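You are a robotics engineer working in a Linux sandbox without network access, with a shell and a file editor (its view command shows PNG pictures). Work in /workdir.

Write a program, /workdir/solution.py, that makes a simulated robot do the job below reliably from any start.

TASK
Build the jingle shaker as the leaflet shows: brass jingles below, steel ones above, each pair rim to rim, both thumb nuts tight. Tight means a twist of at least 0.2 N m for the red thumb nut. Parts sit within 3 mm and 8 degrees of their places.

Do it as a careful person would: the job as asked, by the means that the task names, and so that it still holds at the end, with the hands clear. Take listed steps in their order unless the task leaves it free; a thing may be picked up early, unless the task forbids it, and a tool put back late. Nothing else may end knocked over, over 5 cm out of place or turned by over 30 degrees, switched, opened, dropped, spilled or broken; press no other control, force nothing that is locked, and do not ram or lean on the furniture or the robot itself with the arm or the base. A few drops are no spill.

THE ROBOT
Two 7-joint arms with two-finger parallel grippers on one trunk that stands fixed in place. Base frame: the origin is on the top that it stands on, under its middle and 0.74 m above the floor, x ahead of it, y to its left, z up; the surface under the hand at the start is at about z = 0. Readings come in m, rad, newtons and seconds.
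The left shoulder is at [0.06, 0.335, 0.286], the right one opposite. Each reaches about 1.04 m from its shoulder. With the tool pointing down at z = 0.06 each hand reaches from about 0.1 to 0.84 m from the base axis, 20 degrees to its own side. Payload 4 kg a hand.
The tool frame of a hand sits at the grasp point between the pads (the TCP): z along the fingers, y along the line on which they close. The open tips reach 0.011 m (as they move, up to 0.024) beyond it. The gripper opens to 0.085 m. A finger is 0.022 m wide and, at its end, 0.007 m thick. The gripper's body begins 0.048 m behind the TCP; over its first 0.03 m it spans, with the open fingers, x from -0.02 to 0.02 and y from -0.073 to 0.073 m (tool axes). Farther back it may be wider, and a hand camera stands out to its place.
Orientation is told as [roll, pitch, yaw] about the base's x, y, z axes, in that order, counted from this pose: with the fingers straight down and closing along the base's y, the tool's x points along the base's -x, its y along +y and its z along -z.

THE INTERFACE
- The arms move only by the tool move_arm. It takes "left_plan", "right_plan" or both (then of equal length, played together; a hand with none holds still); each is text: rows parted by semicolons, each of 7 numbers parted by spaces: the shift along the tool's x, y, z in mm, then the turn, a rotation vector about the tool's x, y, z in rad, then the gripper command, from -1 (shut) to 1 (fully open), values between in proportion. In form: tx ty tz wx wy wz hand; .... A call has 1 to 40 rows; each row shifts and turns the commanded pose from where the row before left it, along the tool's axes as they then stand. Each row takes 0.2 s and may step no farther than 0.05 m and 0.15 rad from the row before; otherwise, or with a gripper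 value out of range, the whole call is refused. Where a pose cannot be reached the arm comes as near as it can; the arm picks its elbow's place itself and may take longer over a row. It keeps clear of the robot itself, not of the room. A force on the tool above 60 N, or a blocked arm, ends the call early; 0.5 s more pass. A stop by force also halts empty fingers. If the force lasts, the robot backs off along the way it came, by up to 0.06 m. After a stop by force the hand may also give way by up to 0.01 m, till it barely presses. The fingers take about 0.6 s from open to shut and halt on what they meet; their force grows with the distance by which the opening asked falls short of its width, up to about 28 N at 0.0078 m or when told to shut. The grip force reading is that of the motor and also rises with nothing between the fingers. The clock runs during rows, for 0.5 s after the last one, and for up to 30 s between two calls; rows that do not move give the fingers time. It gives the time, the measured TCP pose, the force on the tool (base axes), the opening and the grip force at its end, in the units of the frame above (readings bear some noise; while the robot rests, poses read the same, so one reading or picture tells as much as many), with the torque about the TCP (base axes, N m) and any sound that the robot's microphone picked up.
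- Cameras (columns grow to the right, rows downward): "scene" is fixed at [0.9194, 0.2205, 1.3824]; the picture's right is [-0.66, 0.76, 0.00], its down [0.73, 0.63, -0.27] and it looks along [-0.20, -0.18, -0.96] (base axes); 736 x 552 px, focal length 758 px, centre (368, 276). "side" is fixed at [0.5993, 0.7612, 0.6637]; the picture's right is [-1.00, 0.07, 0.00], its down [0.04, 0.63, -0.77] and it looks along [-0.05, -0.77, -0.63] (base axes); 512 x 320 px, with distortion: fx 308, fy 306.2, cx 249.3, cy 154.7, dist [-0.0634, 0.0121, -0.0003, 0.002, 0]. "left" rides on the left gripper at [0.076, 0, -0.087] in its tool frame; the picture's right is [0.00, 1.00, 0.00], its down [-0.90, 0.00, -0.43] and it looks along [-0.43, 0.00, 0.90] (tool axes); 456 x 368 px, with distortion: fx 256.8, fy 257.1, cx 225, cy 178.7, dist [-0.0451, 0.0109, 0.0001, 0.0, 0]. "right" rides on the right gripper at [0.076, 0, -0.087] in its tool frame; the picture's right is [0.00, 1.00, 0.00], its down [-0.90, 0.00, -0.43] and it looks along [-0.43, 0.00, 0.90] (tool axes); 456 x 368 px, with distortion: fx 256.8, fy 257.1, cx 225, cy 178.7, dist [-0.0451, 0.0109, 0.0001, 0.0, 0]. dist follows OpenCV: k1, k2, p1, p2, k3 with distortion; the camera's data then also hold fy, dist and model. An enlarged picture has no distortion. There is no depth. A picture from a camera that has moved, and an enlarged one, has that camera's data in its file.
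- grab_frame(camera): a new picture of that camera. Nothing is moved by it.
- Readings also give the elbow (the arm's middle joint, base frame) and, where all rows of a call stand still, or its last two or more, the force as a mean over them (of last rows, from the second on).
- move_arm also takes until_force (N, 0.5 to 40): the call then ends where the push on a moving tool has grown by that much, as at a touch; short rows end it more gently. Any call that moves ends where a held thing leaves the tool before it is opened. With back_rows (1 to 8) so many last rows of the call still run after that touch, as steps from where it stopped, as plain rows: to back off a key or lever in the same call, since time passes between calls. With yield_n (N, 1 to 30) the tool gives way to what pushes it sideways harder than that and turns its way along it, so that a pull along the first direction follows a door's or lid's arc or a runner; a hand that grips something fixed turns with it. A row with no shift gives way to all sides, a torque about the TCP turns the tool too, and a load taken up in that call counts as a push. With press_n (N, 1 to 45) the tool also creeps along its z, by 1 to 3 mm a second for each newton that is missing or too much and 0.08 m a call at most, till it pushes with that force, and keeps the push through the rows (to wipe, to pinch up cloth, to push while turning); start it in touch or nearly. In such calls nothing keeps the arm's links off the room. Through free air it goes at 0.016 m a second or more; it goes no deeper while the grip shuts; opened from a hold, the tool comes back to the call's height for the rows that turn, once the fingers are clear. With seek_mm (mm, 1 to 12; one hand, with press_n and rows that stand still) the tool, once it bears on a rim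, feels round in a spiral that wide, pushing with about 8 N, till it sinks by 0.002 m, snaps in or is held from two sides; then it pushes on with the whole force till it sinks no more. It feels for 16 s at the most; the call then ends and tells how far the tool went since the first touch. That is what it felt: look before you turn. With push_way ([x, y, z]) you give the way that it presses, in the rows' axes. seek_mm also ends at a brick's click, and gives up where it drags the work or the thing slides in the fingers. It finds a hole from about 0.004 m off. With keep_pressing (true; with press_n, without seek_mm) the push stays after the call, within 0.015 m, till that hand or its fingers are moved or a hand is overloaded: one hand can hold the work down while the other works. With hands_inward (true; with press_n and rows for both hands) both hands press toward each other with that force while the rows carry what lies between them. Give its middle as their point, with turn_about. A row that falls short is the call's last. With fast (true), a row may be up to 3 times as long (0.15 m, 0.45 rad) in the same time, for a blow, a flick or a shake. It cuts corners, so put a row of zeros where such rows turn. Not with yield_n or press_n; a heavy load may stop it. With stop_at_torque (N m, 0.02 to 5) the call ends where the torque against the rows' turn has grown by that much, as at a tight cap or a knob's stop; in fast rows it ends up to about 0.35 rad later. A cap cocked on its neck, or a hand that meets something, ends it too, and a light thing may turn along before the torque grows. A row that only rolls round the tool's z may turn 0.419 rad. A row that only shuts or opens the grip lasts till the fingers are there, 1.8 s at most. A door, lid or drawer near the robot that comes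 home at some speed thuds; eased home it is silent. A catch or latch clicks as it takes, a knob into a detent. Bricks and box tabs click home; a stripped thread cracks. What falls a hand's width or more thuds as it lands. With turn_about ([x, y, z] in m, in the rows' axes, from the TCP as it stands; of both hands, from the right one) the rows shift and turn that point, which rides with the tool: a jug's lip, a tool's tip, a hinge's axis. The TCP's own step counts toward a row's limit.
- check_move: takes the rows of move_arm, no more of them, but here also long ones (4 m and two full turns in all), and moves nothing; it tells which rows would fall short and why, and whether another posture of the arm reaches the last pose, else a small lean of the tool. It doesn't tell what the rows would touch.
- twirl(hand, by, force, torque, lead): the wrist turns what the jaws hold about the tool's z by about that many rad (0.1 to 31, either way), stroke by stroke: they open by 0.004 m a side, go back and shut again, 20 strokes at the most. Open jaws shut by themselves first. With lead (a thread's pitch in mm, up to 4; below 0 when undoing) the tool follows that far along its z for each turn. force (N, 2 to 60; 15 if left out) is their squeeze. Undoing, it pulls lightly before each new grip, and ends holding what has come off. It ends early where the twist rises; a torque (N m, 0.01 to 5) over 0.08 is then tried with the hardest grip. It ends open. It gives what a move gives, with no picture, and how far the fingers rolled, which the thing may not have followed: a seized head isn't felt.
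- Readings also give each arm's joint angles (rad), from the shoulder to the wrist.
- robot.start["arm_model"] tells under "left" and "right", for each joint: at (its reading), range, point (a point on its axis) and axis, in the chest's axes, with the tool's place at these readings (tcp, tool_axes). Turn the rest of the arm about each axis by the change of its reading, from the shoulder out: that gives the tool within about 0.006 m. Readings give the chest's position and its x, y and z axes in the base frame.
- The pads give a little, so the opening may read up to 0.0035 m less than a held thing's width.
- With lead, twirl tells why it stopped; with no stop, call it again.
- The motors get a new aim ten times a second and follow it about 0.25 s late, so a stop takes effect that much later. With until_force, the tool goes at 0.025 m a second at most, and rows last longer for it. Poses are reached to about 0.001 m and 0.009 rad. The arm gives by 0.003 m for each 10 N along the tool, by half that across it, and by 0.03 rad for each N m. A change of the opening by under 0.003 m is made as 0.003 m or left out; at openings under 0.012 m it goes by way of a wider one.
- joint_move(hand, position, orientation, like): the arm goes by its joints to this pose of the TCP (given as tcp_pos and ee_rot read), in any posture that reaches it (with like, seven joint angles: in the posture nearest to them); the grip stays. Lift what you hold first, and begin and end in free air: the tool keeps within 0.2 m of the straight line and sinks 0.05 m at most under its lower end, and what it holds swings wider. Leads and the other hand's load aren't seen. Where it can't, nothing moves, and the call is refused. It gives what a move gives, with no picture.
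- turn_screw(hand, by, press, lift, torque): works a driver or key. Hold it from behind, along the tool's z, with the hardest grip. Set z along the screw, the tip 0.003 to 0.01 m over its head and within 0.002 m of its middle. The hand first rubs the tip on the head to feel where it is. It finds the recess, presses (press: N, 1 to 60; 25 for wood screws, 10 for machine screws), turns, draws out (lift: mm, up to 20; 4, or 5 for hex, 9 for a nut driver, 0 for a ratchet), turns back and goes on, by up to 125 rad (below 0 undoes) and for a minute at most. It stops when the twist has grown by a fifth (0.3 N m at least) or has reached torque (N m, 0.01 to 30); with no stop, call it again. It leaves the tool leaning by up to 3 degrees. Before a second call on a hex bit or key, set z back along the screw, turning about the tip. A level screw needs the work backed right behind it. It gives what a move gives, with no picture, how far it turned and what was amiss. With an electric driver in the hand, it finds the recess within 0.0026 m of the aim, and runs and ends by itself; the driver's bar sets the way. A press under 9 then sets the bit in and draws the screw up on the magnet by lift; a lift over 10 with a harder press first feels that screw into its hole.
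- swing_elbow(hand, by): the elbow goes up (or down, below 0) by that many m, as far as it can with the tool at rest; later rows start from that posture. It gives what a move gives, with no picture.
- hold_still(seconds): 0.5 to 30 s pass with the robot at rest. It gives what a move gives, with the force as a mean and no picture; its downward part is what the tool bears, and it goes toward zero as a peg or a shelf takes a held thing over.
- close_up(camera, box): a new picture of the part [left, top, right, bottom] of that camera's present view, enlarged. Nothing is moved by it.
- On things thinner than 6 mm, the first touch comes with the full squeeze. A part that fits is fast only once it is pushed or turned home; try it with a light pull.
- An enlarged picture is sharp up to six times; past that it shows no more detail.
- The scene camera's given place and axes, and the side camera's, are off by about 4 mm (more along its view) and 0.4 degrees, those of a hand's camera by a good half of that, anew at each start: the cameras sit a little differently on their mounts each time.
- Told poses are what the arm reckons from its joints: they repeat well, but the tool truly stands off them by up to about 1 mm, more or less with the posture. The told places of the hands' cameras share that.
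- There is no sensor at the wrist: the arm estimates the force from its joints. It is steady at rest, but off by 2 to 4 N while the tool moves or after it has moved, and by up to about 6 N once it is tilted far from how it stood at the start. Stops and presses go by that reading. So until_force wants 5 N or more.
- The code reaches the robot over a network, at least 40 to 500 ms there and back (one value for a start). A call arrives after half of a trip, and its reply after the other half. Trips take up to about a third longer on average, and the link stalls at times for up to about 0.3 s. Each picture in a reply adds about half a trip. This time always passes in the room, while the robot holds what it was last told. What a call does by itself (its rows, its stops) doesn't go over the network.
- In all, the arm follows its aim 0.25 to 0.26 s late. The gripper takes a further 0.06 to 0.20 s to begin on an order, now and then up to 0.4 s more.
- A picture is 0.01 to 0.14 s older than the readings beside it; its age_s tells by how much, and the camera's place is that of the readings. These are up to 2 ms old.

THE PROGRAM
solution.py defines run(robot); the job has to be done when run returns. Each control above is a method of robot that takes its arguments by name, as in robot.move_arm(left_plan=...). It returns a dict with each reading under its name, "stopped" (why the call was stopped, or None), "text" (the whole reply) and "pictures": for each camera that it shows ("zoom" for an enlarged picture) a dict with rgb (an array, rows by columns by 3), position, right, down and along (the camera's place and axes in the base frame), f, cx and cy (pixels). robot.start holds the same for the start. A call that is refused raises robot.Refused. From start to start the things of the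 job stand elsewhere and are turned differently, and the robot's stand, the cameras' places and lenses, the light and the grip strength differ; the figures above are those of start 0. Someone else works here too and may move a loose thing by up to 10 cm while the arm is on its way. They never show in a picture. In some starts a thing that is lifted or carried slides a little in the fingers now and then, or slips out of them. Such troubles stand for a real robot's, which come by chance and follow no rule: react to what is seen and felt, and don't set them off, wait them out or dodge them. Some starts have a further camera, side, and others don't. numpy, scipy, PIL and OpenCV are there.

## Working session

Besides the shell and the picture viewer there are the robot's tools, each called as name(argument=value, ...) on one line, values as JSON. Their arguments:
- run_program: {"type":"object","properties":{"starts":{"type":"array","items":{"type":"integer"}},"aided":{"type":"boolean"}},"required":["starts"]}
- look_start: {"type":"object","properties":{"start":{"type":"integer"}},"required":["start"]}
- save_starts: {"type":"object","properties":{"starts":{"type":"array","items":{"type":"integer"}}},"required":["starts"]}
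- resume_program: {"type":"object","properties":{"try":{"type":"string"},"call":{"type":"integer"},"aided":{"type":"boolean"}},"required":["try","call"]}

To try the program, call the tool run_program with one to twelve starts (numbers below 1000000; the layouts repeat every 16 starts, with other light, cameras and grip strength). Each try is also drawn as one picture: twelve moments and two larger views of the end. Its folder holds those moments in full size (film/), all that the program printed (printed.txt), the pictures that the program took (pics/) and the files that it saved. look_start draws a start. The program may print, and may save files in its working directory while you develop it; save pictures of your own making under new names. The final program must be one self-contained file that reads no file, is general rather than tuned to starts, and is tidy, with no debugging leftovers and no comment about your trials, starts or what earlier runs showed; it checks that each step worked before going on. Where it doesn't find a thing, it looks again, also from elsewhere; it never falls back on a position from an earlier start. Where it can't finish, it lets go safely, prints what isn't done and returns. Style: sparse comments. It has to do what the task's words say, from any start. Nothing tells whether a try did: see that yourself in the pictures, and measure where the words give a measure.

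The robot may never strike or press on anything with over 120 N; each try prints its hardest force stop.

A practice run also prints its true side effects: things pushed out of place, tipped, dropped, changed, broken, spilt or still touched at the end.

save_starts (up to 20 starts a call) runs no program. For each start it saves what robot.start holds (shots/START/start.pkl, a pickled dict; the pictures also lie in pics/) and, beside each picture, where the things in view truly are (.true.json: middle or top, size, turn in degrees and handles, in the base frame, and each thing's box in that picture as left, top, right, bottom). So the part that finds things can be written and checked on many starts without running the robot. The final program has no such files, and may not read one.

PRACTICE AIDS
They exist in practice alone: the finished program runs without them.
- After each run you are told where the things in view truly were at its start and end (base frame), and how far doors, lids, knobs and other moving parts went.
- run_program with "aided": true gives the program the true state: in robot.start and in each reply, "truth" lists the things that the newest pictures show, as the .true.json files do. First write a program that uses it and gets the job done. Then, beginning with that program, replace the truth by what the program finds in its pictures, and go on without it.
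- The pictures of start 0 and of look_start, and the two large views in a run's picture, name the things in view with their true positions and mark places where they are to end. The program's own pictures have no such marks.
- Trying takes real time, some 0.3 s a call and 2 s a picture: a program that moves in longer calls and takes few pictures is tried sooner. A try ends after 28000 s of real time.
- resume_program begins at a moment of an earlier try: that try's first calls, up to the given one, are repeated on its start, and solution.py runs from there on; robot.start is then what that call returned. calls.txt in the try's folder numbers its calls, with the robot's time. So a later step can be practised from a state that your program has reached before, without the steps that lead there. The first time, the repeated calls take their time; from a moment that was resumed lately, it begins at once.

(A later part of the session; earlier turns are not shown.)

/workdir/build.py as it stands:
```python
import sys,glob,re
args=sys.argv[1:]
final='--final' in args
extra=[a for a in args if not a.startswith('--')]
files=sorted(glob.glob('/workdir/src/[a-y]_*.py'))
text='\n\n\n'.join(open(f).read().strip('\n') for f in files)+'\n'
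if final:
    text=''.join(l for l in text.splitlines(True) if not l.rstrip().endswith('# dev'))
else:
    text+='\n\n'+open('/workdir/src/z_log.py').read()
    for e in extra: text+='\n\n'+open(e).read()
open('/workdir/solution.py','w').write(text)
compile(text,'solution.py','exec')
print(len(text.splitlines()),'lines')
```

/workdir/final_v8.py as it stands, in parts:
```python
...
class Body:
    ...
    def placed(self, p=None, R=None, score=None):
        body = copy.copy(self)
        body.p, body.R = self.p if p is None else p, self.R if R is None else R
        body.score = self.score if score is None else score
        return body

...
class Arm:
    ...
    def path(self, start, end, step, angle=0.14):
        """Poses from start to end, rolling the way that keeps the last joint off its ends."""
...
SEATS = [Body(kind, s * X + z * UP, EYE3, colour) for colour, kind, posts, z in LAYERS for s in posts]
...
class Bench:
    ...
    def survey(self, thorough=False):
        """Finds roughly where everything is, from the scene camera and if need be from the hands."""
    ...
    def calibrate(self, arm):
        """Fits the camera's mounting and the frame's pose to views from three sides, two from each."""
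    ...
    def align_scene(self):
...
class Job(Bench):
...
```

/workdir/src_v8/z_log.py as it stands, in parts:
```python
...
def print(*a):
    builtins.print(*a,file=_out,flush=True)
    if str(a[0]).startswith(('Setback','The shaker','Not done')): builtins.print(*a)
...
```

```bash
cd /workdir; for s in 6 1 12; do echo "== $s"; grep -nE "SEAT|NOTE|Setback|^way|^relay|FIT (inspect|before|hold|seat)" runs/035_start$s/log.txt | sed -E 's/  +/ /g' | cut -c1-170; done
```

```text
== 6
91:=== SEAT 0 black spacer [-0.108 0. 0.044] t 114.0
96: FIT inspect #38 spacer black score 0.89 [541.5 109.1 34.7] d [-1. 14.1 1.7] tilt 0.3 
101: FIT before pick #39 spacer black score 0.84 [541.2 109.2 34.6] d [-0.3 0.1 -0.1] tilt 0.2 
107:NOTE LAY spacer 0.9177714533609997 -1 [ 0.4803 -0.1282 0.055 ]
129:Setback: laid on purpose
141: FIT inspect #41 spacer black score 0.95 [616.8 77. 26. ] d [-0.7 -3. -7. ] tilt 0.3 
142:way 0.0927 left [0. 0. 0.012] 0.0
147: FIT before pick #42 spacer black score 0.87 [617.1 77. 25.8] d [ 0.3 -0. -0.2] tilt 0.2 
158: FIT hold #44 spacer black score 0.78 [ 304.2 -131.6 142.3] d [ 0.2 -0. -0.6] tilt 0.3 
163: FIT hold #46 spacer black score 0.81 [ 327.5 -143. 119.2] d [-0.1 -0. 1. ] tilt 0.3 
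167: FIT seat #47 spacer black score 0.86 [ 327.4 -143.2 43.4] d [ 0.2 -0.2 -0.6] tilt 0.2 
168:=== SEAT 1 black spacer [0.108 0. 0.044] t 242.3
173: FIT inspect #48 spacer black score 0.93 [588.3 186.3 34.3] d [ 0.7 -3.7 1.3] tilt 0.3 
178: FIT before pick #49 spacer black score 0.88 [588.5 186.3 34.4] d [ 0.3 -0. 0.1] tilt 0.1 
184:NOTE LAY spacer 7.0730902898413115 -1 [ 0.5307 -0.0937 0.055 ]
205:Setback: laid on purpose
216: FIT inspect #51 spacer black score 0.92 [481.6 -83.6 27. ] d [-0.9 8.8 -6. ] tilt 0.3 
217:way 0.626 left [-0.001 0. 0.0121] 2.9716
226: FIT before pick #52 spacer black score 0.89 [481.1 -84.9 26.5] d [-0.6 -1.2 -0.5] tilt 0.4 
236: FIT hold #54 spacer black score 0.84 [485.6 -14.5 145.4] d [-0. 0.4 -1.3] tilt 0.1 
241: FIT hold #56 spacer black score 0.84 [506.5 -21.4 119. ] d [-0.1 -0.1 -0.2] tilt 0.0 
245: FIT seat #57 spacer black score 0.82 [506.1 -21.7 42.8] d [-0.6 -0.4 -1.2] tilt 0.2 
246:=== SEAT 2 red nut [-0.108 0. 0.1118] t 371.8
250: FIT inspect #58 nut red score 0.96 [462.5 130.9 23.7] d [-0. 0.9 -3.8] tilt 0.3 
255: FIT before pick #59 nut red score 0.96 [462.8 131. 23.7] d [0.4 0.2 0.1] tilt 0.2 
261:NOTE LAY nut 0.462544556561747 1 [0.4344 0.0152 0.0834]
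279:Setback: laid on purpose
290: FIT inspect #61 nut red score 0.93 [396.2 -9. 15.5] d [ -3.8 3.5 -12. ] tilt 0.6 
291:way 0.0091 left [0. 0. 0.0136] 0.0
296: FIT before pick #62 nut red score 0.97 [396.4 -8.9 15. ] d [ 0.2 0.2 -0.4] tilt 0.3 
306: FIT hold #64 nut red score 0.93 [ 306.7 -123.5 131.4] d [-0.5 0.7 -1.2] tilt 0.3 
311:NOTE wiggle nut 0.0019
314: FIT hold #66 nut red score 0.94 [ 327.2 -142.9 113.1] d [ 0.1 -0.1 0.5] tilt 0.6 
317: FIT seat #67 nut red score 0.95 [ 326.9 -143. 110.3] d [-0.4 -1. -1.5] tilt 0.3 
318:=== SEAT 3 red nut [0.108 0. 0.1118] t 485.7
323: FIT inspect #68 nut red score 0.91 [685.1 112.2 17.7] d [-2.7 2.5 -7.6] tilt 45.1 
327:Setback: the left arm did not get where it was sent
337: FIT inspect #70 nut red score 0.90 [684.9 111.8 17.9] d [-0.1 -0.4 0.2] tilt 45.3 
338:way 292.1028 left [0.0019 0. 0.0141] 2.6416
339:relay 5.4767 0.1439 left [0.0034 0. 0.0154] 2.1416 [ 0.5825 -0.1225 0.015 ] [ 0. -0. 1.]
344: FIT before pick #71 nut red score 0.93 [685.2 112.2 17.6] d [ 0.3 0.3 -0.3] tilt 45.1 
358: FIT hold #72 nut red score 0.97 [ 582. -123.4 48.1] d [-0.4 -0.4 -0.6] tilt 0.7 
372: FIT inspect #73 nut red score 0.96 [ 583.7 -119.6 15.4] d [ 1.2 3.5 -2.4] tilt 0.1 
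373:way 0.161 left [0.0007 0. 0.0137] 2.9716
383: FIT before pick #74 nut red score 0.96 [ 583.3 -121. 15.4] d [-0.3 -1.4 -0. ] tilt 0.2 
393: FIT hold #76 nut red score 0.93 [482.2 -9.2 135.5] d [-0.4 0.3 -0.9] tilt 0.4 
398: FIT hold #78 nut red score 0.94 [506. -22.4 112.2] d [-0.3 0.1 -0. ] tilt 0.2 
401: FIT seat #79 nut red score 0.95 [506.2 -22.3 110.3] d [-0.1 0. -1.5] tilt 0.3 
402:=== SEAT 4 brass cup [-0.056 0. 0.0234] t 612.8
== 1
87:=== SEAT 0 black spacer [-0.108 0. 0.044] t 135.6
92: FIT inspect #38 spacer black score 0.88 [505.6 165.9 34.1] d [0.5 3.4 1.1] tilt 0.2 
97: FIT before pick #39 spacer black score 0.82 [505.6 165.8 34. ] d [ 0. -0.2 -0.1] tilt 0.0 
103:NOTE LAY spacer 5.388391419992031 1 [ 0.4798 -0.0793 0.055 ]
122:Setback: laid on purpose
135: FIT inspect #41 spacer black score 0.80 [484.2 -40.9 9.5] d [ -1.9 2.5 -10.5] tilt 90.1 
136:way 578.8376 right [0.0048 0. 0.0092] 2.6416
137:relay 5.5955 9.0571 left [-0.006 0.013 0.016] 1.5708 [ 0.6085 -0.0412 0.01 ] [-0.5 0.866 0. ]
146: FIT before pick #42 spacer black score 0.91 [482.9 -41.1 10. ] d [-1.3 -0.3 0.5] tilt 90.1 
157: FIT hold #43 spacer black score 0.82 [620.4 -64. 37.3] d [-0.8 -0.5 -2.1] tilt 89.8 
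169: FIT inspect #44 spacer black score 0.93 [607.7 -43.1 9.9] d [-0.5 -1.3 -0.1] tilt 89.9 
170:way 79.5488 right [-0.0019 0. 0.0123] 2.8116
171:relay 9.1975 0.0117 right [-0.0052 0. 0.0095] 2.5916 [ 0.49 -0.115 0.026] [-0. 0. 1.]
180: FIT before pick #45 spacer black score 0.90 [607.3 -43.5 10.1] d [-0.3 -0.4 0.2] tilt 89.9 
192: FIT hold #46 spacer black score 0.85 [ 489.9 -115.4 54.9] d [-0. -0. -0.8] tilt 0.3 
200: FIT inspect #47 spacer black score 0.80 [ 491. -115.3 25.3] d [ 0.8 -0.3 -0.9] tilt 0.1 
201:way 0.0036 left [0. 0. 0.012] 0.0
211: FIT before pick #48 spacer black score 0.87 [ 489.8 -115.1 25.7] d [-1.2 0.2 0.4] tilt 0.1 
221: FIT hold #50 spacer black score 0.81 [613.3 59.2 142.3] d [-0.8 0.1 -0.6] tilt 0.3 
226: FIT hold #52 spacer black score 0.80 [638.3 47.9 119.7] d [0.1 0.3 0.5] tilt 0.0 
230: FIT seat #53 spacer black score 0.82 [637.9 47.3 43.1] d [-0.3 -0.9 -0.9] tilt 0.1 
231:=== SEAT 1 black spacer [0.108 0. 0.044] t 418.8
235: FIT inspect #54 spacer black score 0.91 [603.3 183. 34.4] d [ 3.3 -7. 1.4] tilt 0.1 
240: FIT before pick #55 spacer black score 0.84 [603.1 182.8 34.2] d [-0.1 -0.2 -0.2] tilt 0.1 
246:NOTE LAY spacer 6.5133042524700056 1 [ 0.4812 -0.0784 0.055 ]
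268:Setback: laid on purpose
279: FIT inspect #57 spacer black score 0.81 [484.5 -41.8 26.2] d [-0.5 3.2 -6.8] tilt 0.0 
280:way 0.8016 right [-0.0019 0. 0.0123] 2.8116
291: FIT before pick #58 spacer black score 0.83 [484.6 -41.9 26.2] d [ 0.1 -0.1 -0. ] tilt 0.3 
305: FIT hold #61 spacer black score 0.88 [440. 6.6 147.5] d [-0.2 -0.1 -1.5] tilt 0.4 
310: FIT hold #63 spacer black score 0.90 [442.7 -20.3 119.1] d [0.5 0.3 0.1] tilt 0.2 
314: FIT seat #64 spacer black score 0.82 [442.5 -20.2 43.7] d [-0.1 0.5 -0.3] tilt 0.2 
315:=== SEAT 2 red nut [-0.108 0. 0.1118] t 571.6
323: FIT inspect #65 nut red score 0.89 [679.6 153. 17.2] d [ -2. -5.5 -10. ] tilt 16.8 
326:Setback: the left arm did not get where it was sent
336: FIT inspect #67 nut red score 0.96 [450.1 240.5 23.7] d [ 0.1 -2. -3.8] tilt 0.1 
337:way 0.0172 left [0. 0. 0.0136] 0.0
342: FIT before pick #68 nut red score 0.96 [450. 240.4 23.9] d [-0.1 -0. 0.2] tilt 0.3 
353: FIT hold #70 nut red score 0.95 [618.6 57.7 132. ] d [-0.3 -0.1 -0.4] tilt 0.3 
360: FIT hold #72 nut red score 0.94 [644.5 52.2 111.3] d [-0.3 0.1 0.8] tilt 0.2 
363: FIT seat #73 nut red score 0.97 [645.2 52.1 110.2] d [ 0.4 0.4 -1.6] tilt 0.2 
364:=== SEAT 3 red nut [0.108 0. 0.1118] t 648.8
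368: FIT inspect #74 nut red score 0.90 [679.6 153.2 17.3] d [-0. 0.3 0.1] tilt 17.3 
371:Setback: the left arm did not get where it was sent
382: FIT inspect #76 nut red score 0.90 [679.6 153.2 17.6] d [ 0. -0.1 0.3] tilt 17.3 
383:way 1.1277 left [0.0013 0. 0.0138] 2.8116
391: FIT before pick #77 nut red score 0.91 [679.3 152.9 16.8] d [-0.3 -0.1 -0.7] tilt 17.8 
402: FIT hold #79 nut red score 0.94 [415. -23.2 139.1] d [ 0.9 0.3 -1.7] tilt 0.4 
407: FIT hold #81 nut red score 0.94 [441.7 -20.2 113.2] d [-0.2 -0.2 1.6] tilt 0.3 
410: FIT seat #82 nut red score 0.91 [442. -20.9 110.8] d [-0.2 -0. -1. ] tilt 0.3 
411:=== SEAT 4 brass cup [-0.056 0. 0.0234] t 723.2
== 12
86:=== SEAT 0 black spacer [-0.108 0. 0.044] t 94.2
93: FIT inspect #38 spacer black score 0.91 [573.8 66.7 26.2] d [-1.2 -0.8 -6.8] tilt 0.2 
102: FIT before pick #39 spacer black score 0.80 [573.3 66.9 25.6] d [-0.5 0.3 -0.6] tilt 0.1 
108:NOTE LAY spacer 1.3783820867538452 -1 [ 0.4247 -0.0907 0.055 ]
125:Setback: laid on purpose
136: FIT inspect #41 spacer black score 0.88 [ 382.2 -109.2 25.8] d [-2.8 0.7 -7.2] tilt 0.1 
137:way 0.0826 right [0. 0. 0.012] 0.0
142: FIT before pick #42 spacer black score 0.85 [ 382.2 -109.6 25.6] d [ 0. -0.3 -0.2] tilt 0.1 
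153: FIT hold #44 spacer black score 0.80 [ 604.6 -206.1 142.8] d [-0.2 1.2 -0.4] tilt 0.5 
158: FIT hold #46 spacer black score 0.79 [ 607.8 -180.9 119.8] d [ 0.2 -0.3 0.2] tilt 0.3 
162: FIT seat #47 spacer black score 0.86 [ 607.5 -180.7 43.3] d [-0.3 -0.1 -0.7] tilt 0.0 
163:=== SEAT 1 black spacer [0.108 0. 0.044] t 213.4
171: FIT inspect #48 spacer black score 0.93 [630.2 81.7 26.4] d [ 0.1 -0.8 -6.6] tilt 0.2 
176: FIT before pick #49 spacer black score 0.90 [629.9 81.8 26.1] d [-0.2 0. -0.3] tilt 0.1 
182:NOTE LAY spacer 11.05901776577373 -1 [ 0.5886 -0.1114 0.055 ]
206:Setback: laid on purpose
218: FIT inspect #51 spacer black score 0.85 [ 563.1 -114.4 25.5] d [-1.9 0.6 -7.5] tilt 0.2 
219:way 0.0164 right [0. 0. 0.012] 0.0
224: FIT before pick #52 spacer black score 0.88 [ 563.2 -114.5 25.7] d [ 0.1 -0.2 0.2] tilt 0.1 
234: FIT hold #54 spacer black score 0.76 [ 368.7 -171.5 142.4] d [ 0.3 0.2 -0.9] tilt 0.3 
239: FIT hold #56 spacer black score 0.77 [ 393.8 -160.3 119.3] d [-0.3 0.1 0.4] tilt 0.1 
243: FIT seat #57 spacer black score 0.83 [ 393.9 -160.2 43.5] d [ 0.3 0.1 -0.5] tilt 0.1 
244:=== SEAT 2 red nut [-0.108 0. 0.1118] t 337.9
252: FIT inspect #58 nut red score 0.97 [490. 218.5 23.9] d [-0. -1.5 -3.6] tilt 0.2 
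262: FIT before pick #59 nut red score 0.97 [489.4 218.7 23.7] d [-0.5 0.2 -0.2] tilt 0.1 
268:NOTE LAY nut 14.114235157305561 -1 [ 0.6096 -0.1191 0.0834]
293:Setback: laid on purpose
304: FIT inspect #61 nut red score 0.95 [ 653.7 -130.9 15.2] d [ -3.8 -0.9 -12.3] tilt 0.2 
305:way 0.0251 right [0. 0. 0.0136] 0.0
310: FIT before pick #62 nut red score 0.96 [ 653.4 -131.1 15.1] d [-0.3 -0.1 -0.1] tilt 0.2 
320: FIT hold #64 nut red score 0.90 [ 585.8 -206. 131.3] d [-0.3 0.3 -0.3] tilt 0.2 
325: FIT hold #66 nut red score 0.88 [ 608.1 -192.7 111.9] d [ 0.1 0.1 -0.1] tilt 0.5 
328: FIT seat #67 nut red score 0.95 [ 608.5 -192.8 110.4] d [ 0.8 -0.1 -1.4] tilt 0.1 
329:=== SEAT 3 red nut [0.108 0. 0.1118] t 465.8
337: FIT inspect #68 nut red score 0.94 [353.9 267.6 18. ] d [ 1.7 -2.5 -7.4] tilt 44.7 
349:Setback: the right arm did not get where it was sent
368: FIT inspect #70 nut red score 0.93 [353.8 267.5 18. ] d [-0.2 -0.2 0. ] tilt 44.6 
369:way 2.0216 right [0.0013 0. 0.0138] 2.8116
380: FIT before pick #71 nut red score 0.83 [353.1 267.2 17.5] d [-0.8 -0.1 -0.7] tilt 43.0 
392: FIT hold #73 nut red score 0.89 [ 383.6 -184.9 140.3] d [-0.1 0.7 0.2] tilt 1.2 
397: FIT hold #75 nut red score 0.91 [ 395.1 -161. 112.4] d [-0.2 -0.3 0.3] tilt 0.6 
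400: FIT seat #76 nut red score 0.93 [ 395.7 -161. 110.5] d [ 0.7 -0.5 -1.3] tilt 0.5 
401:=== SEAT 4 brass cup [-0.056 0. 0.0234] t 561.2
```

```bash
cd /workdir && cat runs/034_start4806/printed.txt | head -30; sed -n 615,650p runs/034_start4806/calls.txt | cut -c1-150
```

```text
Setback: stopped in row 5 (left hand): the held thing left the tool; the commanded pose is now the measured one
Setback: stopped in row 5 (left hand): the held thing left the tool; the commanded pose is now the measured one
Setback: the fingers met something beside the spacer
Setback: the right arm did not get where it was sent
Setback: the fingers met something beside the spacer
Setback: the right arm did not get where it was sent
Setback: the fingers met something beside the spacer
Setback: the right arm did not get where it was sent
Setback: the fingers met something beside the spacer
Not done. Parts not put on: black spacer, green rail, red nut, red nut. Nuts not tight: 2.
615 795.4 s move_arm
616 796.4 s move_arm
617 796.5 s close_up
618 808.3 s move_arm
619 809.9 s move_arm
620 814.1 s move_arm
621 815.1 s move_arm
622 815.1 s close_up
623 816.2 s move_arm
624 817.6 s move_arm
625 818.7 s hold_still
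626 819.8 s hold_still
627 822.0 s move_arm
628 824.5 s move_arm
629 826.3 s move_arm
630 826.4 s grab_frame
631 834.5 s grab_frame
632 845.4 s move_arm
633 846.8 s move_arm
634 847.8 s move_arm
635 847.9 s close_up
636 851.0 s move_arm
637 853.1 s move_arm
638 854.1 s move_arm
639 854.1 s close_up
640 857.5 s move_arm
641 858.5 s move_arm
642 858.5 s close_up
643 871.6 s move_arm
644 873.2 s move_arm
645 874.8 s move_arm
646 878.5 s move_arm
647 879.6 s hold_still
648 880.7 s hold_still
649 882.9 s move_arm
650 884.7 s move_arm
```

```bash
cd /workdir && cat > /tmp/extra.py <<'EOF'
def _prep(self):
    if not self.stack: self.stack+=[s.placed(s.p.copy()) for s in SEATS[:16]]
    for arm in self.arms: arm.opening=0.06
    self.survey()
    for arm in self.arms[::-1]: self.calibrate(arm)
    self.align_scene()
Job.prepare=_prep
EOF
python - <<'EOF'
import sys; sys.path.insert(0,'/workdir')
import final_v8 as S
print([(i,s.colour,s.kind) for i,s in enumerate(S.SEATS)][14:])
EOF
python build.py /tmp/extra.py
```

```text
[(14, 'steel', 'dome'), (15, 'black', 'spacer'), (16, 'black', 'spacer'), (17, 'green', 'rail'), (18, 'red', 'nut'), (19, 'red', 'nut')]
1971 lines
```

resume_program(try="034_start4806", call=629)

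```text
start 4806: the program ran to its end; ended at 1745 s after 524 calls; force stops 0; side effects: none; picture: runs/036_start4806/film.png
truly, at the start (base frame, m): shaker frame middle [0.458, -0.062, 0.051], turned 32.0 degrees; brass jingle middle [0.581, -0.511, 0.025], turned 174.0 degrees; brass jingle middle [0.59, -0.435, 0.025], turned 174.0 degrees; brass jingle middle [0.598, -0.36, 0.025], turned 174.0 degrees; brass jingle middle [0.506, -0.503, 0.021], turned 174.0 degrees; brass jingle middle [0.514, -0.427, 0.021], turned 174.0 degrees; brass jingle middle [0.522, -0.351, 0.021], turned 174.0 degrees; shaker spacer middle [0.617, 0.078, 0.013], turned -168.0 degrees; shaker spacer middle [0.631, 0.174, 0.022], turned 176.0 degrees; yellow shaker rail middle [0.525, 0.238, 0.026], turned 176.0 degrees; steel jingle middle [0.43, -0.494, 0.025], turned 174.0 degrees; steel jingle middle [0.438, -0.419, 0.025], turned 174.0 degrees; steel jingle middle [0.447, -0.343, 0.025], turned 174.0 degrees; steel jingle middle [0.355, -0.486, 0.021], turned 174.0 degrees; steel jingle middle [0.363, -0.41, 0.021], turned 174.0 degrees; steel jingle middle [0.371, -0.335, 0.021], turned 174.0 degrees
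truly, at the end (base frame, m): shaker frame middle [0.462, -0.067, 0.051], turned 30.0 degrees; brass jingle middle [0.471, -0.061, 0.021], turned 174.0 degrees; brass jingle middle [0.424, -0.09, 0.021], turned 173.0 degrees; brass jingle middle [0.376, -0.119, 0.021], turned 175.0 degrees; brass jingle middle [0.472, -0.061, 0.026], turned -177.0 degrees; brass jingle middle [0.423, -0.09, 0.026], turned 177.0 degrees; brass jingle middle [0.375, -0.119, 0.026], turned 165.0 degrees; shaker spacer middle [0.517, -0.035, 0.031], turned -167.0 degrees; shaker spacer middle [0.516, -0.035, 0.067], turned 119.0 degrees; yellow shaker rail middle [0.423, -0.09, 0.049], turned -150.0 degrees; steel jingle middle [0.471, -0.062, 0.057], turned -170.0 degrees; steel jingle middle [0.423, -0.09, 0.057], turned 176.0 degrees; steel jingle middle [0.375, -0.119, 0.057], turned 174.0 degrees; steel jingle middle [0.471, -0.061, 0.062], turned 175.0 degrees; steel jingle middle [0.423, -0.09, 0.062], turned 176.0 degrees; steel jingle middle [0.375, -0.118, 0.062], turned 172.0 degrees
Setback: stopped in row 4 (left hand): the held thing left the tool; the commanded pose is now the measured one
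Setback: the spacer is not where it was
The shaker is built and both nuts are tight.
```

```bash
cd /workdir; grep -nE "SEAT|NOTE|Setback|^way|^relay|FIT (inspect|before|hold|seat|nut)" runs/036_start4806/log.txt | sed -E 's/  +/ /g' | cut -c1-170
```

```text
69:=== SEAT 16 black spacer [0.108 0. 0.08 ] t 897.8
74: FIT inspect #38 spacer black score 0.92 [400.4 -55.7 9.9] d [ -7.5 -5.8 -10.1] tilt 89.9 
75:way 217.5826 left [-0.0019 0. 0.0123] 2.8116
76:relay 8.491 6.466 left [0.006 0.013 0.016] 1.5708 [ 0.5887 -0.0815 0.01 ] [-0.866 -0.5 0. ]
85: FIT before pick #39 spacer black score 0.66 [399.9 -55.5 9.7] d [-0.5 0.2 -0.2] tilt 90.2 
92:Setback: stopped in row 4 (left hand): the held thing left the tool; the commanded pose is now the measured one
104: FIT inspect #41 spacer black score 0.00 [ 396.6 -101.6 80. ] d [0. 0. 0.] tilt 0.0 
108: FIT inspect #42 spacer black score 0.00 [444.1 -71.9 80. ] d [0. 0. 0.] tilt 0.0 
112: FIT inspect #43 spacer black score 0.90 [ 329. -145.1 79. ] d [-20.2 -13.9 -1. ] tilt 0.3 
116: FIT inspect #44 spacer black score 0.00 [491.6 -42.3 80. ] d [0. 0. 0.] tilt 0.0 
120: FIT inspect #45 spacer black score 0.32 [ 373.9 -146.1 17.6] d [-4.2 -2.1 -4. ] tilt 82.7 
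124: FIT inspect #46 spacer black score 0.90 [354.5 -40. 9.7] d [-13. 0.6 -10.2] tilt 90.1 
125:way 255.1204 right [-0.0019 0. 0.0123] 2.8116
126:relay 2.5881 6.4786 left [0.01 0. 0.018] 1.5716 [ 0.5887 -0.079 0.01 ] [-0.866 -0.5 0. ]
135: FIT before pick #47 spacer black score 0.91 [354.5 -39.9 9.9] d [-0. 0.1 0.2] tilt 90.1 
146: FIT hold #48 spacer black score 0.88 [611.4 -66.5 39.3] d [ 0.1 -0.3 -0.3] tilt 89.9 
158: FIT inspect #49 spacer black score 0.90 [587.9 -79.1 10.2] d [-0.7 0. -0.1] tilt 89.8 
159:way 204.7787 right [-0.0019 0. 0.0123] 2.8116
160:relay 6.3617 0.531 left [0.0084 0. 0.0126] 2.1416 [ 0.6 -0.0725 0.026 ] [-0. 0. 1.]
171: FIT before pick #50 spacer black score 0.01 [592.3 -77.6 10.5] d [4.6 1.3 0.4] tilt 90.5 
172:Setback: the spacer is not where it was
185: FIT inspect #52 spacer black score 0.90 [524. -79.5 10.3] d [-8.3 3.2 -9.7] tilt 89.9 
186:way 709.5095 left [0.0048 0. 0.0092] 2.6416
187:relay 4.2464 6.4636 right [0.006 0.013 0.016] 1.5708 [ 0.5762 -0.1365 0.01 ] [-0.866 -0.5 0. ]
194: FIT before pick #53 spacer black score 0.90 [523.4 -79.9 10.4] d [-0.6 -0.4 -0. ] tilt 89.5 
204: FIT hold #54 spacer black score 0.84 [ 576.5 -136.7 39.6] d [-0. -0.2 -0.1] tilt 89.9 
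214: FIT inspect #55 spacer black score 0.90 [ 599.1 -124.1 10. ] d [ 0.2 0. -0.4] tilt 90.1 
215:way 173.6988 right [-0.0019 0. 0.0123] 2.8116
216:relay 6.4871 0.4386 left [0.0084 0. 0.0126] 2.1416 [ 0.5875 -0.13 0.026 ] [-0. 0. 1.]
227: FIT before pick #56 spacer black score 0.86 [ 599.1 -123.8 9.7] d [-0. 0.4 -0.3] tilt 89.8 
241: FIT hold #57 spacer black score 0.84 [ 587.2 -130.1 57.1] d [ 0.2 -0. 0.4] tilt 0.2 
255: FIT inspect #58 spacer black score 0.89 [ 587.2 -130.1 25.7] d [-0.2 0.1 -1. ] tilt 0.1 
256:way 0.1703 left [0.001 0. 0.0121] 2.9716
266: FIT before pick #59 spacer black score 0.89 [ 587. -130.1 26. ] d [-0.1 0. 0.3] tilt 0.1 
276: FIT hold #61 spacer black score 0.82 [487.1 -17. 145.8] d [-1.2 0.5 -0.3] tilt 0.3 
281: FIT hold #63 spacer black score 0.84 [512.6 -30.3 119.4] d [ 0. -0. -0.1] tilt 0.3 
285: FIT seat #64 spacer black score 0.84 [512.3 -29.7 79.5] d [-0.1 0.9 -0.5] tilt 0.1 
286:=== SEAT 17 green rail [0. 0. 0.09] t 1231.2
291: FIT inspect #65 rail green score 0.87 [528.9 305.4 31.5] d [-1. 0.4 6.5] tilt 0.4 yaw 176.46
292:way 0.2455 left [-0.0006 0. 0.0137] 2.9716
297: FIT before pick #66 rail green score 0.88 [528.6 305.7 31.2] d [-0.3 0.3 -0.3] tilt 0.1 yaw 176.44
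308: FIT hold #67 rail green score 0.90 [425.6 -19.5 172.3] d [-0.1 -0.2 -0.6] tilt 0.2 yaw -148.07
314:NOTE bolt 0.8276 0.2162 -0.1807
320: FIT hold #70 rail green score 0.93 [421. -88.5 92.6] d [-0.2 -0. 0.1] tilt 0.2 yaw -148.04
321:NOTE ends [0.0923 0.0929]
325: FIT seat #71 rail green score 0.89 [420.9 -88.3 89.8] d [ 0.3 -0.9 -0.2] tilt 1.0 yaw 31.87
326:=== SEAT 18 red nut [-0.108 0. 0.1118] t 1277.5
331: FIT inspect #72 nut red score 0.98 [462.8 131.6 23.8] d [-7.2 -0.9 -3.7] tilt 0.1 
332:way 0.0091 left [0. 0. 0.0136] 0.0
337: FIT before pick #73 nut red score 0.97 [462.5 131.5 24. ] d [-0.2 -0. 0.1] tilt 0.3 
348: FIT hold #75 nut red score 0.94 [ 305.5 -131.2 132.3] d [-0.4 0. -0.7] tilt 0.2 
353: FIT hold #77 nut red score 0.94 [ 329.8 -144.6 111. ] d [ 0.5 -0.3 0.8] tilt 0.4 
356: FIT seat #78 nut red score 0.94 [ 329.4 -144.5 110.8] d [-0. 0.5 -1. ] tilt 0.3 
357:=== SEAT 19 red nut [0.108 0. 0.1118] t 1306.8
362: FIT inspect #79 nut red score 0.94 [685.3 112.8 17.7] d [-10. 0.6 -7.6] tilt 44.9 
363:way 269.5749 left [0.0019 0. 0.0141] 2.6416
364:relay 6.6266 0.1549 left [0.0034 0. 0.0154] 2.1416 [ 0.5925 -0.13 0.015 ] [-0. 0. 1.]
369: FIT before pick #80 nut red score 0.97 [684.9 113.1 17.5] d [-0.4 0.3 -0.2] tilt 45.1 
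381: FIT hold #81 nut red score 0.95 [ 591.9 -130.7 48. ] d [ 0.2 0.1 -0.1] tilt 0.3 
395: FIT inspect #82 nut red score 0.96 [ 591.1 -129.7 15.3] d [-0.8 -0.1 -3.7] tilt 0.2 
396:way 0.1436 left [0.0007 0. 0.0137] 2.9716
406: FIT before pick #83 nut red score 0.97 [ 591.1 -129.7 15.4] d [0. 0.1 0. ] tilt 0.3 
416: FIT hold #85 nut red score 0.95 [492. -12.6 135.5] d [-1.3 0.5 -0.4] tilt 0.1 
421: FIT hold #87 nut red score 0.95 [513.1 -30.4 112.5] d [0.4 0.2 0.4] tilt 0.6 
424: FIT seat #88 nut red score 0.96 [512.8 -30.5 111.1] d [ 0.1 0.2 -0.7] tilt 0.4 
439: FIT nut #90 nut red score 0.97 [ 329.4 -144.6 111.1] d [-0.1 0.3 -0.7] tilt 0.3 
447: FIT nut #91 nut red score 0.96 [513.3 -30.7 111. ] d [ 0.5 -0.1 -0.8] tilt 0.1 
490:NOTE proofs 1 0.006
496: FIT nut #92 nut red score 0.96 [515.5 -33. 104.8] d [ 2.8 -2.4 -6.1] tilt 0.0 
503:NOTE proofs 2 0.0
506: FIT nut #93 nut red score 0.93 [516.4 -34.3 104.9] d [ 3.6 -3.7 0.1] tilt 0.2 
534: FIT nut #95 nut red score 0.96 [ 330.1 -145. 110.7] d [-0.1 -0.6 -0.3] tilt 0.5 
581:NOTE proofs 1 0.0057
587: FIT nut #96 nut red score 0.98 [ 329.9 -144.9 104.4] d [-0.3 -0.5 -6.3] tilt 0.4 
596:NOTE proofs 2 0.0
599: FIT nut #97 nut red score 0.95 [ 330.1 -144.6 104.8] d [-0.1 -0.3 0.4] tilt 0.3 
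```

View /workdir/runs/036_start4806/film.png

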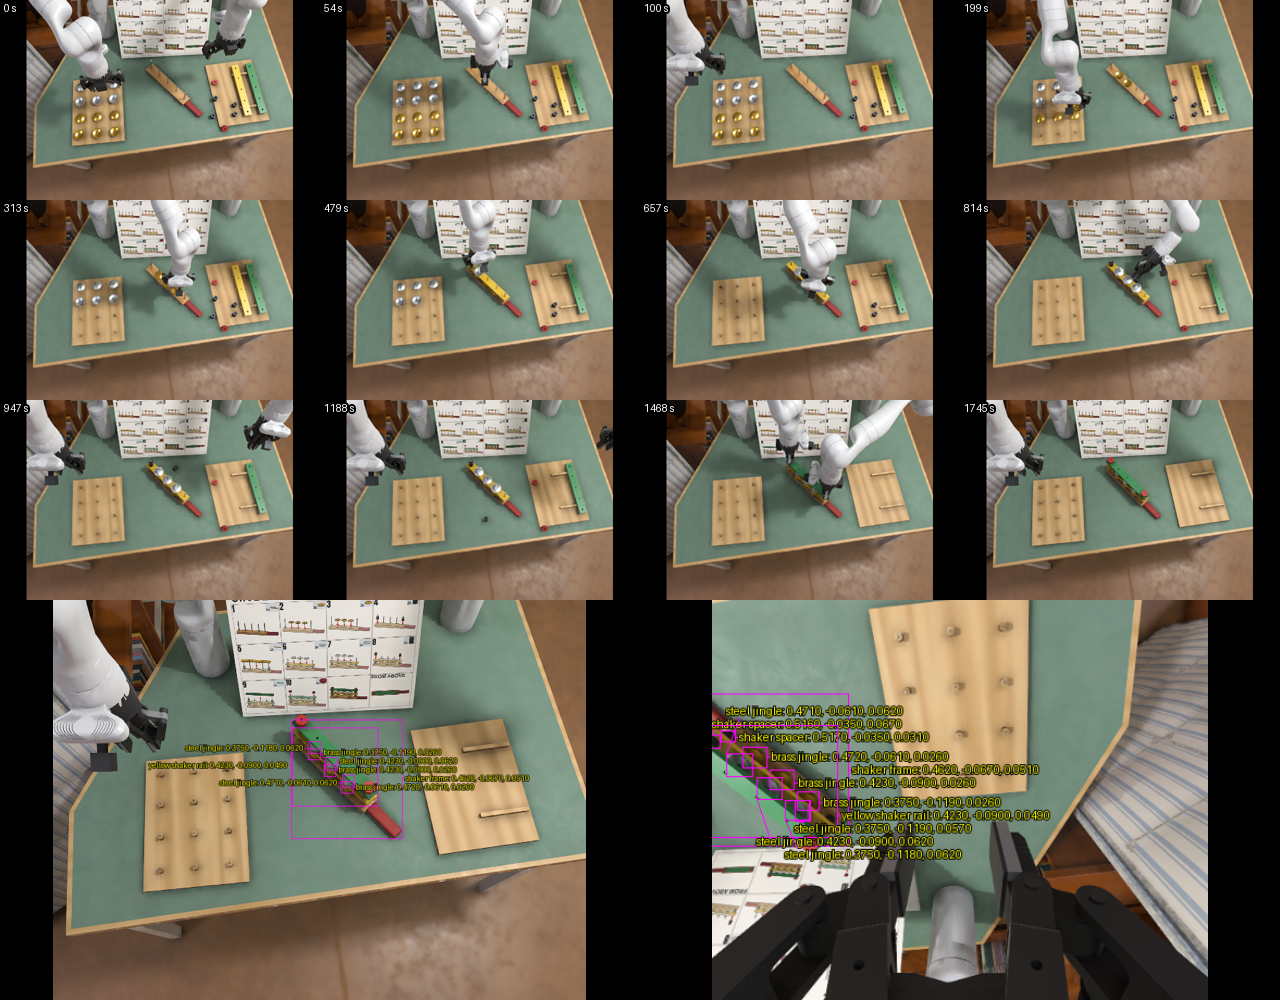

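```bash
cd /workdir && rm -rf src_v9 && cp -r src src_v9 && python build.py --final && cp solution.py final_v9.py && awk 'length>120' solution.py | wc -l; grep -nE "LOG|# dev|open\(|pickle" solution.py; python -m pyflakes solution.py 2>/dev/null | head
```

```text
1892 lines
0
```

run_program(starts=[4808,4809,4810,4811,4812,4813])

```text
start 4808: the program ran to its end; ended at 1374 s after 922 calls; force stops 0; side effects: none; picture: runs/037_start4808/film.png
truly, at the start (base frame, m): shaker frame middle [0.534, -0.028, 0.051], turned -15.0 degrees; brass jingle middle [0.706, -0.35, 0.025], turned -178.0 degrees; brass jingle middle [0.703, -0.274, 0.025], turned -178.0 degrees; brass jingle middle [0.7, -0.198, 0.025], turned -178.0 degrees; brass jingle middle [0.63, -0.353, 0.021], turned -178.0 degrees; brass jingle middle [0.627, -0.277, 0.021], turned -178.0 degrees; brass jingle middle [0.624, -0.201, 0.021], turned -178.0 degrees; shaker spacer middle [0.526, 0.184, 0.01], turned -174.0 degrees; shaker spacer middle [0.628, 0.286, 0.022], turned -175.0 degrees; yellow shaker rail middle [0.514, 0.334, 0.026], turned -175.0 degrees; steel jingle middle [0.554, -0.356, 0.025], turned -178.0 degrees; steel jingle middle [0.551, -0.28, 0.025], turned -178.0 degrees; steel jingle middle [0.548, -0.204, 0.025], turned -178.0 degrees; steel jingle middle [0.478, -0.359, 0.021], turned -178.0 degrees; steel jingle middle [0.475, -0.283, 0.021], turned -178.0 degrees; steel jingle middle [0.472, -0.207, 0.021], turned -178.0 degrees
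truly, at the end (base frame, m): shaker frame middle [0.535, -0.028, 0.051], turned -15.0 degrees; brass jingle middle [0.546, -0.031, 0.021], turned -178.0 degrees; brass jingle middle [0.492, -0.016, 0.021], turned -177.0 degrees; brass jingle middle [0.437, -0.002, 0.021], turned -177.0 degrees; brass jingle middle [0.547, -0.031, 0.026], turned -177.0 degrees; brass jingle middle [0.492, -0.017, 0.026], turned -177.0 degrees; brass jingle middle [0.438, -0.003, 0.026], turned -177.0 degrees; shaker spacer middle [0.388, 0.012, 0.031], turned -151.0 degrees; shaker spacer middle [0.596, -0.044, 0.067], turned -175.0 degrees; yellow shaker rail middle [0.492, -0.016, 0.049], turned 165.0 degrees; steel jingle middle [0.546, -0.031, 0.057], turned -175.0 degrees; steel jingle middle [0.492, -0.018, 0.057], turned -177.0 degrees; steel jingle middle [0.438, -0.003, 0.057], turned -177.0 degrees; steel jingle middle [0.546, -0.032, 0.062], turned 174.0 degrees; steel jingle middle [0.492, -0.016, 0.062], turned -178.0 degrees; steel jingle middle [0.438, -0.003, 0.062], turned -177.0 degrees
Setback: stopped in row 5 (left hand): the held thing left the tool; the commanded pose is now the measured one
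The shaker is built and both nuts are tight.

start 4809: the program ran to its end; ended at 1655 s after 938 calls; force stops 0; side effects: none; picture: runs/037_start4809/film.png
truly, at the start (base frame, m): shaker frame middle [0.456, -0.044, 0.051], turned -147.0 degrees; brass jingle middle [0.631, -0.416, 0.025], turned 177.0 degrees; brass jingle middle [0.635, -0.341, 0.025], turned 177.0 degrees; brass jingle middle [0.639, -0.265, 0.025], turned 177.0 degrees; brass jingle middle [0.555, -0.412, 0.021], turned 177.0 degrees; brass jingle middle [0.559, -0.336, 0.021], turned 177.0 degrees; brass jingle middle [0.563, -0.26, 0.021], turned 177.0 degrees; shaker spacer middle [0.564, 0.126, 0.013], turned -1.0 degrees; shaker spacer middle [0.656, 0.258, 0.022], turned 121.0 degrees; yellow shaker rail middle [0.513, 0.317, 0.026], turned 175.0 degrees; steel jingle middle [0.479, -0.408, 0.025], turned 177.0 degrees; steel jingle middle [0.483, -0.332, 0.025], turned 177.0 degrees; steel jingle middle [0.488, -0.256, 0.025], turned 177.0 degrees; steel jingle middle [0.403, -0.404, 0.021], turned 177.0 degrees; steel jingle middle [0.407, -0.328, 0.021], turned 177.0 degrees; steel jingle middle [0.412, -0.252, 0.021], turned 177.0 degrees
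truly, at the end (base frame, m): shaker frame middle [0.453, -0.045, 0.051], turned -147.0 degrees; brass jingle middle [0.444, -0.052, 0.021], turned 179.0 degrees; brass jingle middle [0.491, -0.021, 0.021], turned 179.0 degrees; brass jingle middle [0.539, 0.01, 0.021], turned 179.0 degrees; brass jingle middle [0.444, -0.052, 0.026], turned 179.0 degrees; brass jingle middle [0.491, -0.022, 0.026], turned 178.0 degrees; brass jingle middle [0.538, 0.009, 0.026], turned 179.0 degrees; shaker spacer middle [0.582, 0.039, 0.031], turned 1.0 degrees; shaker spacer middle [0.401, -0.08, 0.067], turned 121.0 degrees; yellow shaker rail middle [0.491, -0.02, 0.049], turned -147.0 degrees; steel jingle middle [0.444, -0.052, 0.057], turned 179.0 degrees; steel jingle middle [0.491, -0.021, 0.057], turned 180.0 degrees; steel jingle middle [0.538, 0.009, 0.057], turned 180.0 degrees; steel jingle middle [0.444, -0.052, 0.062], turned -177.0 degrees; steel jingle middle [0.49, -0.021, 0.062], turned 180.0 degrees; steel jingle middle [0.538, 0.009, 0.062], turned 179.0 degrees
Setback: stopped in row 6 (left hand): the held thing left the tool; the commanded pose is now the measured one
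The shaker is built and both nuts are tight.

start 4810: the program ran to its end; ended at 1420 s after 842 calls; force stops 0; side effects: none; picture: runs/037_start4810/film.png
truly, at the start (base frame, m): shaker frame middle [0.434, 0.04, 0.051], turned -147.0 degrees; brass jingle middle [0.828, -0.12, 0.025], turned -128.0 degrees; brass jingle middle [0.769, -0.073, 0.025], turned -128.0 degrees; brass jingle middle [0.709, -0.026, 0.025], turned -128.0 degrees; brass jingle middle [0.781, -0.18, 0.021], turned -128.0 degrees; brass jingle middle [0.722, -0.133, 0.021], turned -128.0 degrees; brass jingle middle [0.662, -0.085, 0.021], turned -128.0 degrees; shaker spacer middle [0.391, 0.225, 0.013], turned 28.0 degrees; shaker spacer middle [0.372, 0.276, 0.022], turned 89.0 degrees; yellow shaker rail middle [0.213, 0.247, 0.026], turned -131.0 degrees; steel jingle middle [0.734, -0.239, 0.025], turned -128.0 degrees; steel jingle middle [0.675, -0.192, 0.025], turned -128.0 degrees; steel jingle middle [0.615, -0.145, 0.025], turned -128.0 degrees; steel jingle middle [0.687, -0.299, 0.021], turned -128.0 degrees; steel jingle middle [0.628, -0.252, 0.021], turned -128.0 degrees; steel jingle middle [0.568, -0.205, 0.021], turned -128.0 degrees
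truly, at the end (base frame, m): shaker frame middle [0.435, 0.041, 0.051], turned -148.0 degrees; brass jingle middle [0.426, 0.035, 0.021], turned -128.0 degrees; brass jingle middle [0.473, 0.065, 0.021], turned -141.0 degrees; brass jingle middle [0.52, 0.095, 0.021], turned -129.0 degrees; brass jingle middle [0.426, 0.035, 0.026], turned -143.0 degrees; brass jingle middle [0.473, 0.064, 0.026], turned -128.0 degrees; brass jingle middle [0.52, 0.096, 0.026], turned -118.0 degrees; shaker spacer middle [0.382, 0.008, 0.031], turned 30.0 degrees; shaker spacer middle [0.565, 0.123, 0.067], turned 91.0 degrees; yellow shaker rail middle [0.473, 0.065, 0.049], turned -148.0 degrees; steel jingle middle [0.426, 0.035, 0.057], turned -125.0 degrees; steel jingle middle [0.473, 0.065, 0.057], turned -127.0 degrees; steel jingle middle [0.521, 0.095, 0.057], turned -127.0 degrees; steel jingle middle [0.426, 0.035, 0.062], turned -126.0 degrees; steel jingle middle [0.473, 0.066, 0.062], turned -124.0 degrees; steel jingle middle [0.521, 0.095, 0.062], turned -126.0 degrees
The shaker is built and both nuts are tight.

start 4811: the program ran to its end; ended at 1589 s after 940 calls; force stops 0; side effects: none; picture: runs/037_start4811/film.png
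truly, at the start (base frame, m): shaker frame middle [0.553, -0.064, 0.051], turned -7.0 degrees; brass jingle middle [0.669, -0.432, 0.025], turned -173.0 degrees; brass jingle middle [0.66, -0.357, 0.025], turned -173.0 degrees; brass jingle middle [0.651, -0.281, 0.025], turned -173.0 degrees; brass jingle middle [0.593, -0.441, 0.021], turned -173.0 degrees; brass jingle middle [0.584, -0.366, 0.021], turned -173.0 degrees; brass jingle middle [0.575, -0.29, 0.021], turned -173.0 degrees; shaker spacer middle [0.628, 0.003, 0.013], turned -98.0 degrees; shaker spacer middle [0.699, 0.184, 0.022], turned -72.0 degrees; yellow shaker rail middle [0.556, 0.253, 0.026], turned 177.0 degrees; steel jingle middle [0.518, -0.45, 0.025], turned -173.0 degrees; steel jingle middle [0.509, -0.375, 0.025], turned -173.0 degrees; steel jingle middle [0.5, -0.299, 0.025], turned -173.0 degrees; steel jingle middle [0.442, -0.459, 0.021], turned -173.0 degrees; steel jingle middle [0.433, -0.384, 0.021], turned -173.0 degrees; steel jingle middle [0.424, -0.308, 0.021], turned -173.0 degrees
truly, at the end (base frame, m): shaker frame middle [0.555, -0.065, 0.051], turned -9.0 degrees; brass jingle middle [0.566, -0.067, 0.021], turned -166.0 degrees; brass jingle middle [0.51, -0.058, 0.021], turned -166.0 degrees; brass jingle middle [0.454, -0.049, 0.021], turned -166.0 degrees; brass jingle middle [0.565, -0.068, 0.026], turned -168.0 degrees; brass jingle middle [0.51, -0.058, 0.026], turned -167.0 degrees; brass jingle middle [0.454, -0.051, 0.026], turned -166.0 degrees; shaker spacer middle [0.403, -0.041, 0.031], turned -108.0 degrees; shaker spacer middle [0.617, -0.074, 0.067], turned -80.0 degrees; yellow shaker rail middle [0.51, -0.058, 0.049], turned 171.0 degrees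; steel jingle middle [0.565, -0.068, 0.057], turned -169.0 degrees; steel jingle middle [0.51, -0.059, 0.057], turned -167.0 degrees; steel jingle middle [0.454, -0.049, 0.057], turned -167.0 degrees; steel jingle middle [0.565, -0.066, 0.062], turned -167.0 degrees; steel jingle middle [0.509, -0.059, 0.062], turned -167.0 degrees; steel jingle middle [0.454, -0.05, 0.062], turned -167.0 degrees
The shaker is built and both nuts are tight.

start 4812: the program ran to its end; ended at 1816 s after 1005 calls; force stops 0; side effects: none; picture: runs/037_start4812/film.png
truly, at the start (base frame, m): shaker frame middle [0.457, -0.162, 0.051], turned 173.0 degrees; brass jingle middle [0.628, -0.417, 0.025], turned -177.0 degrees; brass jingle middle [0.624, -0.341, 0.025], turned -177.0 degrees; brass jingle middle [0.62, -0.265, 0.025], turned -177.0 degrees; brass jingle middle [0.552, -0.421, 0.021], turned -177.0 degrees; brass jingle middle [0.548, -0.345, 0.021], turned -177.0 degrees; brass jingle middle [0.544, -0.269, 0.021], turned -177.0 degrees; shaker spacer middle [0.63, 0.082, 0.013], turned 132.0 degrees; shaker spacer middle [0.698, 0.187, 0.013], turned -171.0 degrees; yellow shaker rail middle [0.523, 0.297, 0.026], turned 178.0 degrees; steel jingle middle [0.476, -0.425, 0.025], turned -177.0 degrees; steel jingle middle [0.472, -0.349, 0.025], turned -177.0 degrees; steel jingle middle [0.468, -0.273, 0.025], turned -177.0 degrees; steel jingle middle [0.4, -0.428, 0.021], turned -177.0 degrees; steel jingle middle [0.396, -0.353, 0.021], turned -177.0 degrees; steel jingle middle [0.392, -0.277, 0.021], turned -177.0 degrees
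truly, at the end (base frame, m): shaker frame middle [0.46, -0.16, 0.051], turned 172.0 degrees; brass jingle middle [0.449, -0.158, 0.021], turned -170.0 degrees; brass jingle middle [0.504, -0.166, 0.021], turned 175.0 degrees; brass jingle middle [0.56, -0.176, 0.021], turned 175.0 degrees; brass jingle middle [0.449, -0.157, 0.026], turned 175.0 degrees; brass jingle middle [0.505, -0.166, 0.026], turned 175.0 degrees; brass jingle middle [0.56, -0.174, 0.026], turned 175.0 degrees; shaker spacer middle [0.397, -0.151, 0.031], turned 124.0 degrees; shaker spacer middle [0.397, -0.151, 0.067], turned -164.0 degrees; yellow shaker rail middle [0.504, -0.167, 0.049], turned 172.0 degrees; steel jingle middle [0.45, -0.157, 0.057], turned -170.0 degrees; steel jingle middle [0.505, -0.167, 0.057], turned -171.0 degrees; steel jingle middle [0.56, -0.175, 0.057], turned 175.0 degrees; steel jingle middle [0.45, -0.158, 0.062], turned -171.0 degrees; steel jingle middle [0.505, -0.166, 0.062], turned -171.0 degrees; steel jingle middle [0.56, -0.175, 0.062], turned -171.0 degrees
Setback: the rail is not where it was
Setback: the rail is not where it was
The shaker is built and both nuts are tight.

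start 4813: the program ran to its end; ended at 1284 s after 872 calls; force stops 0; side effects: none; picture: runs/037_start4813/film.png
truly, at the start (base frame, m): shaker frame middle [0.47, -0.11, 0.051], turned -167.0 degrees; brass jingle middle [0.621, -0.45, 0.025], turned 170.0 degrees; brass jingle middle [0.634, -0.376, 0.025], turned 170.0 degrees; brass jingle middle [0.647, -0.301, 0.025], turned 170.0 degrees; brass jingle middle [0.546, -0.437, 0.021], turned 170.0 degrees; brass jingle middle [0.559, -0.362, 0.021], turned 170.0 degrees; brass jingle middle [0.573, -0.288, 0.021], turned 170.0 degrees; shaker spacer middle [0.649, 0.025, 0.013], turned 116.0 degrees; shaker spacer middle [0.632, 0.233, 0.022], turned 137.0 degrees; yellow shaker rail middle [0.545, 0.286, 0.026], turned 178.0 degrees; steel jingle middle [0.471, -0.424, 0.025], turned 170.0 degrees; steel jingle middle [0.485, -0.349, 0.025], turned 170.0 degrees; steel jingle middle [0.498, -0.274, 0.025], turned 170.0 degrees; steel jingle middle [0.397, -0.411, 0.021], turned 170.0 degrees; steel jingle middle [0.41, -0.336, 0.021], turned 170.0 degrees; steel jingle middle [0.423, -0.261, 0.021], turned 170.0 degrees
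truly, at the end (base frame, m): shaker frame middle [0.472, -0.109, 0.051], turned -168.0 degrees; brass jingle middle [0.462, -0.112, 0.021], turned 169.0 degrees; brass jingle middle [0.516, -0.099, 0.021], turned 166.0 degrees; brass jingle middle [0.571, -0.088, 0.021], turned 165.0 degrees; brass jingle middle [0.462, -0.112, 0.026], turned 169.0 degrees; brass jingle middle [0.516, -0.1, 0.026], turned 165.0 degrees; brass jingle middle [0.571, -0.087, 0.026], turned 173.0 degrees; shaker spacer middle [0.41, -0.122, 0.031], turned 113.0 degrees; shaker spacer middle [0.622, -0.076, 0.067], turned 135.0 degrees; yellow shaker rail middle [0.516, -0.1, 0.049], turned -168.0 degrees; steel jingle middle [0.462, -0.111, 0.057], turned 173.0 degrees; steel jingle middle [0.516, -0.1, 0.057], turned 166.0 degrees; steel jingle middle [0.57, -0.087, 0.057], turned 172.0 degrees; steel jingle middle [0.462, -0.111, 0.062], turned 176.0 degrees; steel jingle middle [0.516, -0.099, 0.062], turned 166.0 degrees; steel jingle middle [0.572, -0.087, 0.062], turned 151.0 degrees
Setback: stopped in row 5 (right hand): the held thing left the tool; the commanded pose is now the measured one
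Setback: stopped in row 4 (left hand): the held thing left the tool; the commanded pose is now the measured one
The shaker is built and both nuts are tight.
```

```bash
cd /workdir; ls runs/037_start4808 runs/037_start4808/film; ls runs/037_start4808/pics | tail -5; cat > ends.py <<'EOF'
import sys,glob
from PIL import Image, ImageDraw
ds=[d for r in sys.argv[1:] for d in sorted(glob.glob('/workdir/runs/%03d_start*'%int(r)))]
W,H=490,368; cols=3
im=Image.new('RGB',(cols*W,((len(ds)+cols-1)//cols)*H))
for k,d in enumerate(ds):
    f=sorted(glob.glob(d+'/film/*'))
    f=[x for x in f if 'end' not in x] or f
    a=Image.open(f[-1]).convert('RGB').resize((W,H),Image.LANCZOS)
    ImageDraw.Draw(a).text((4,4),d.split('/')[-1],fill=(255,255,0))
    im.paste(a,((k%cols)*W,(k//cols)*H))
im.save('/tmp/a.png')
EOF
python ends.py 37
```

```text
runs/037_start4808:
calls.txt
film
film.png
pics
printed.txt
solution.py

runs/037_start4808/film:
00_0s.png
01_49s.png
02_91s.png
03_146s.png
04_227s.png
05_352s.png
06_484s.png
07_616s.png
08_757s.png
09_934s.png
10_1153s.png
11_1374s.png
916_zoom.png
962_zoom.json
962_zoom.png
976_zoom.json
976_zoom.png
```

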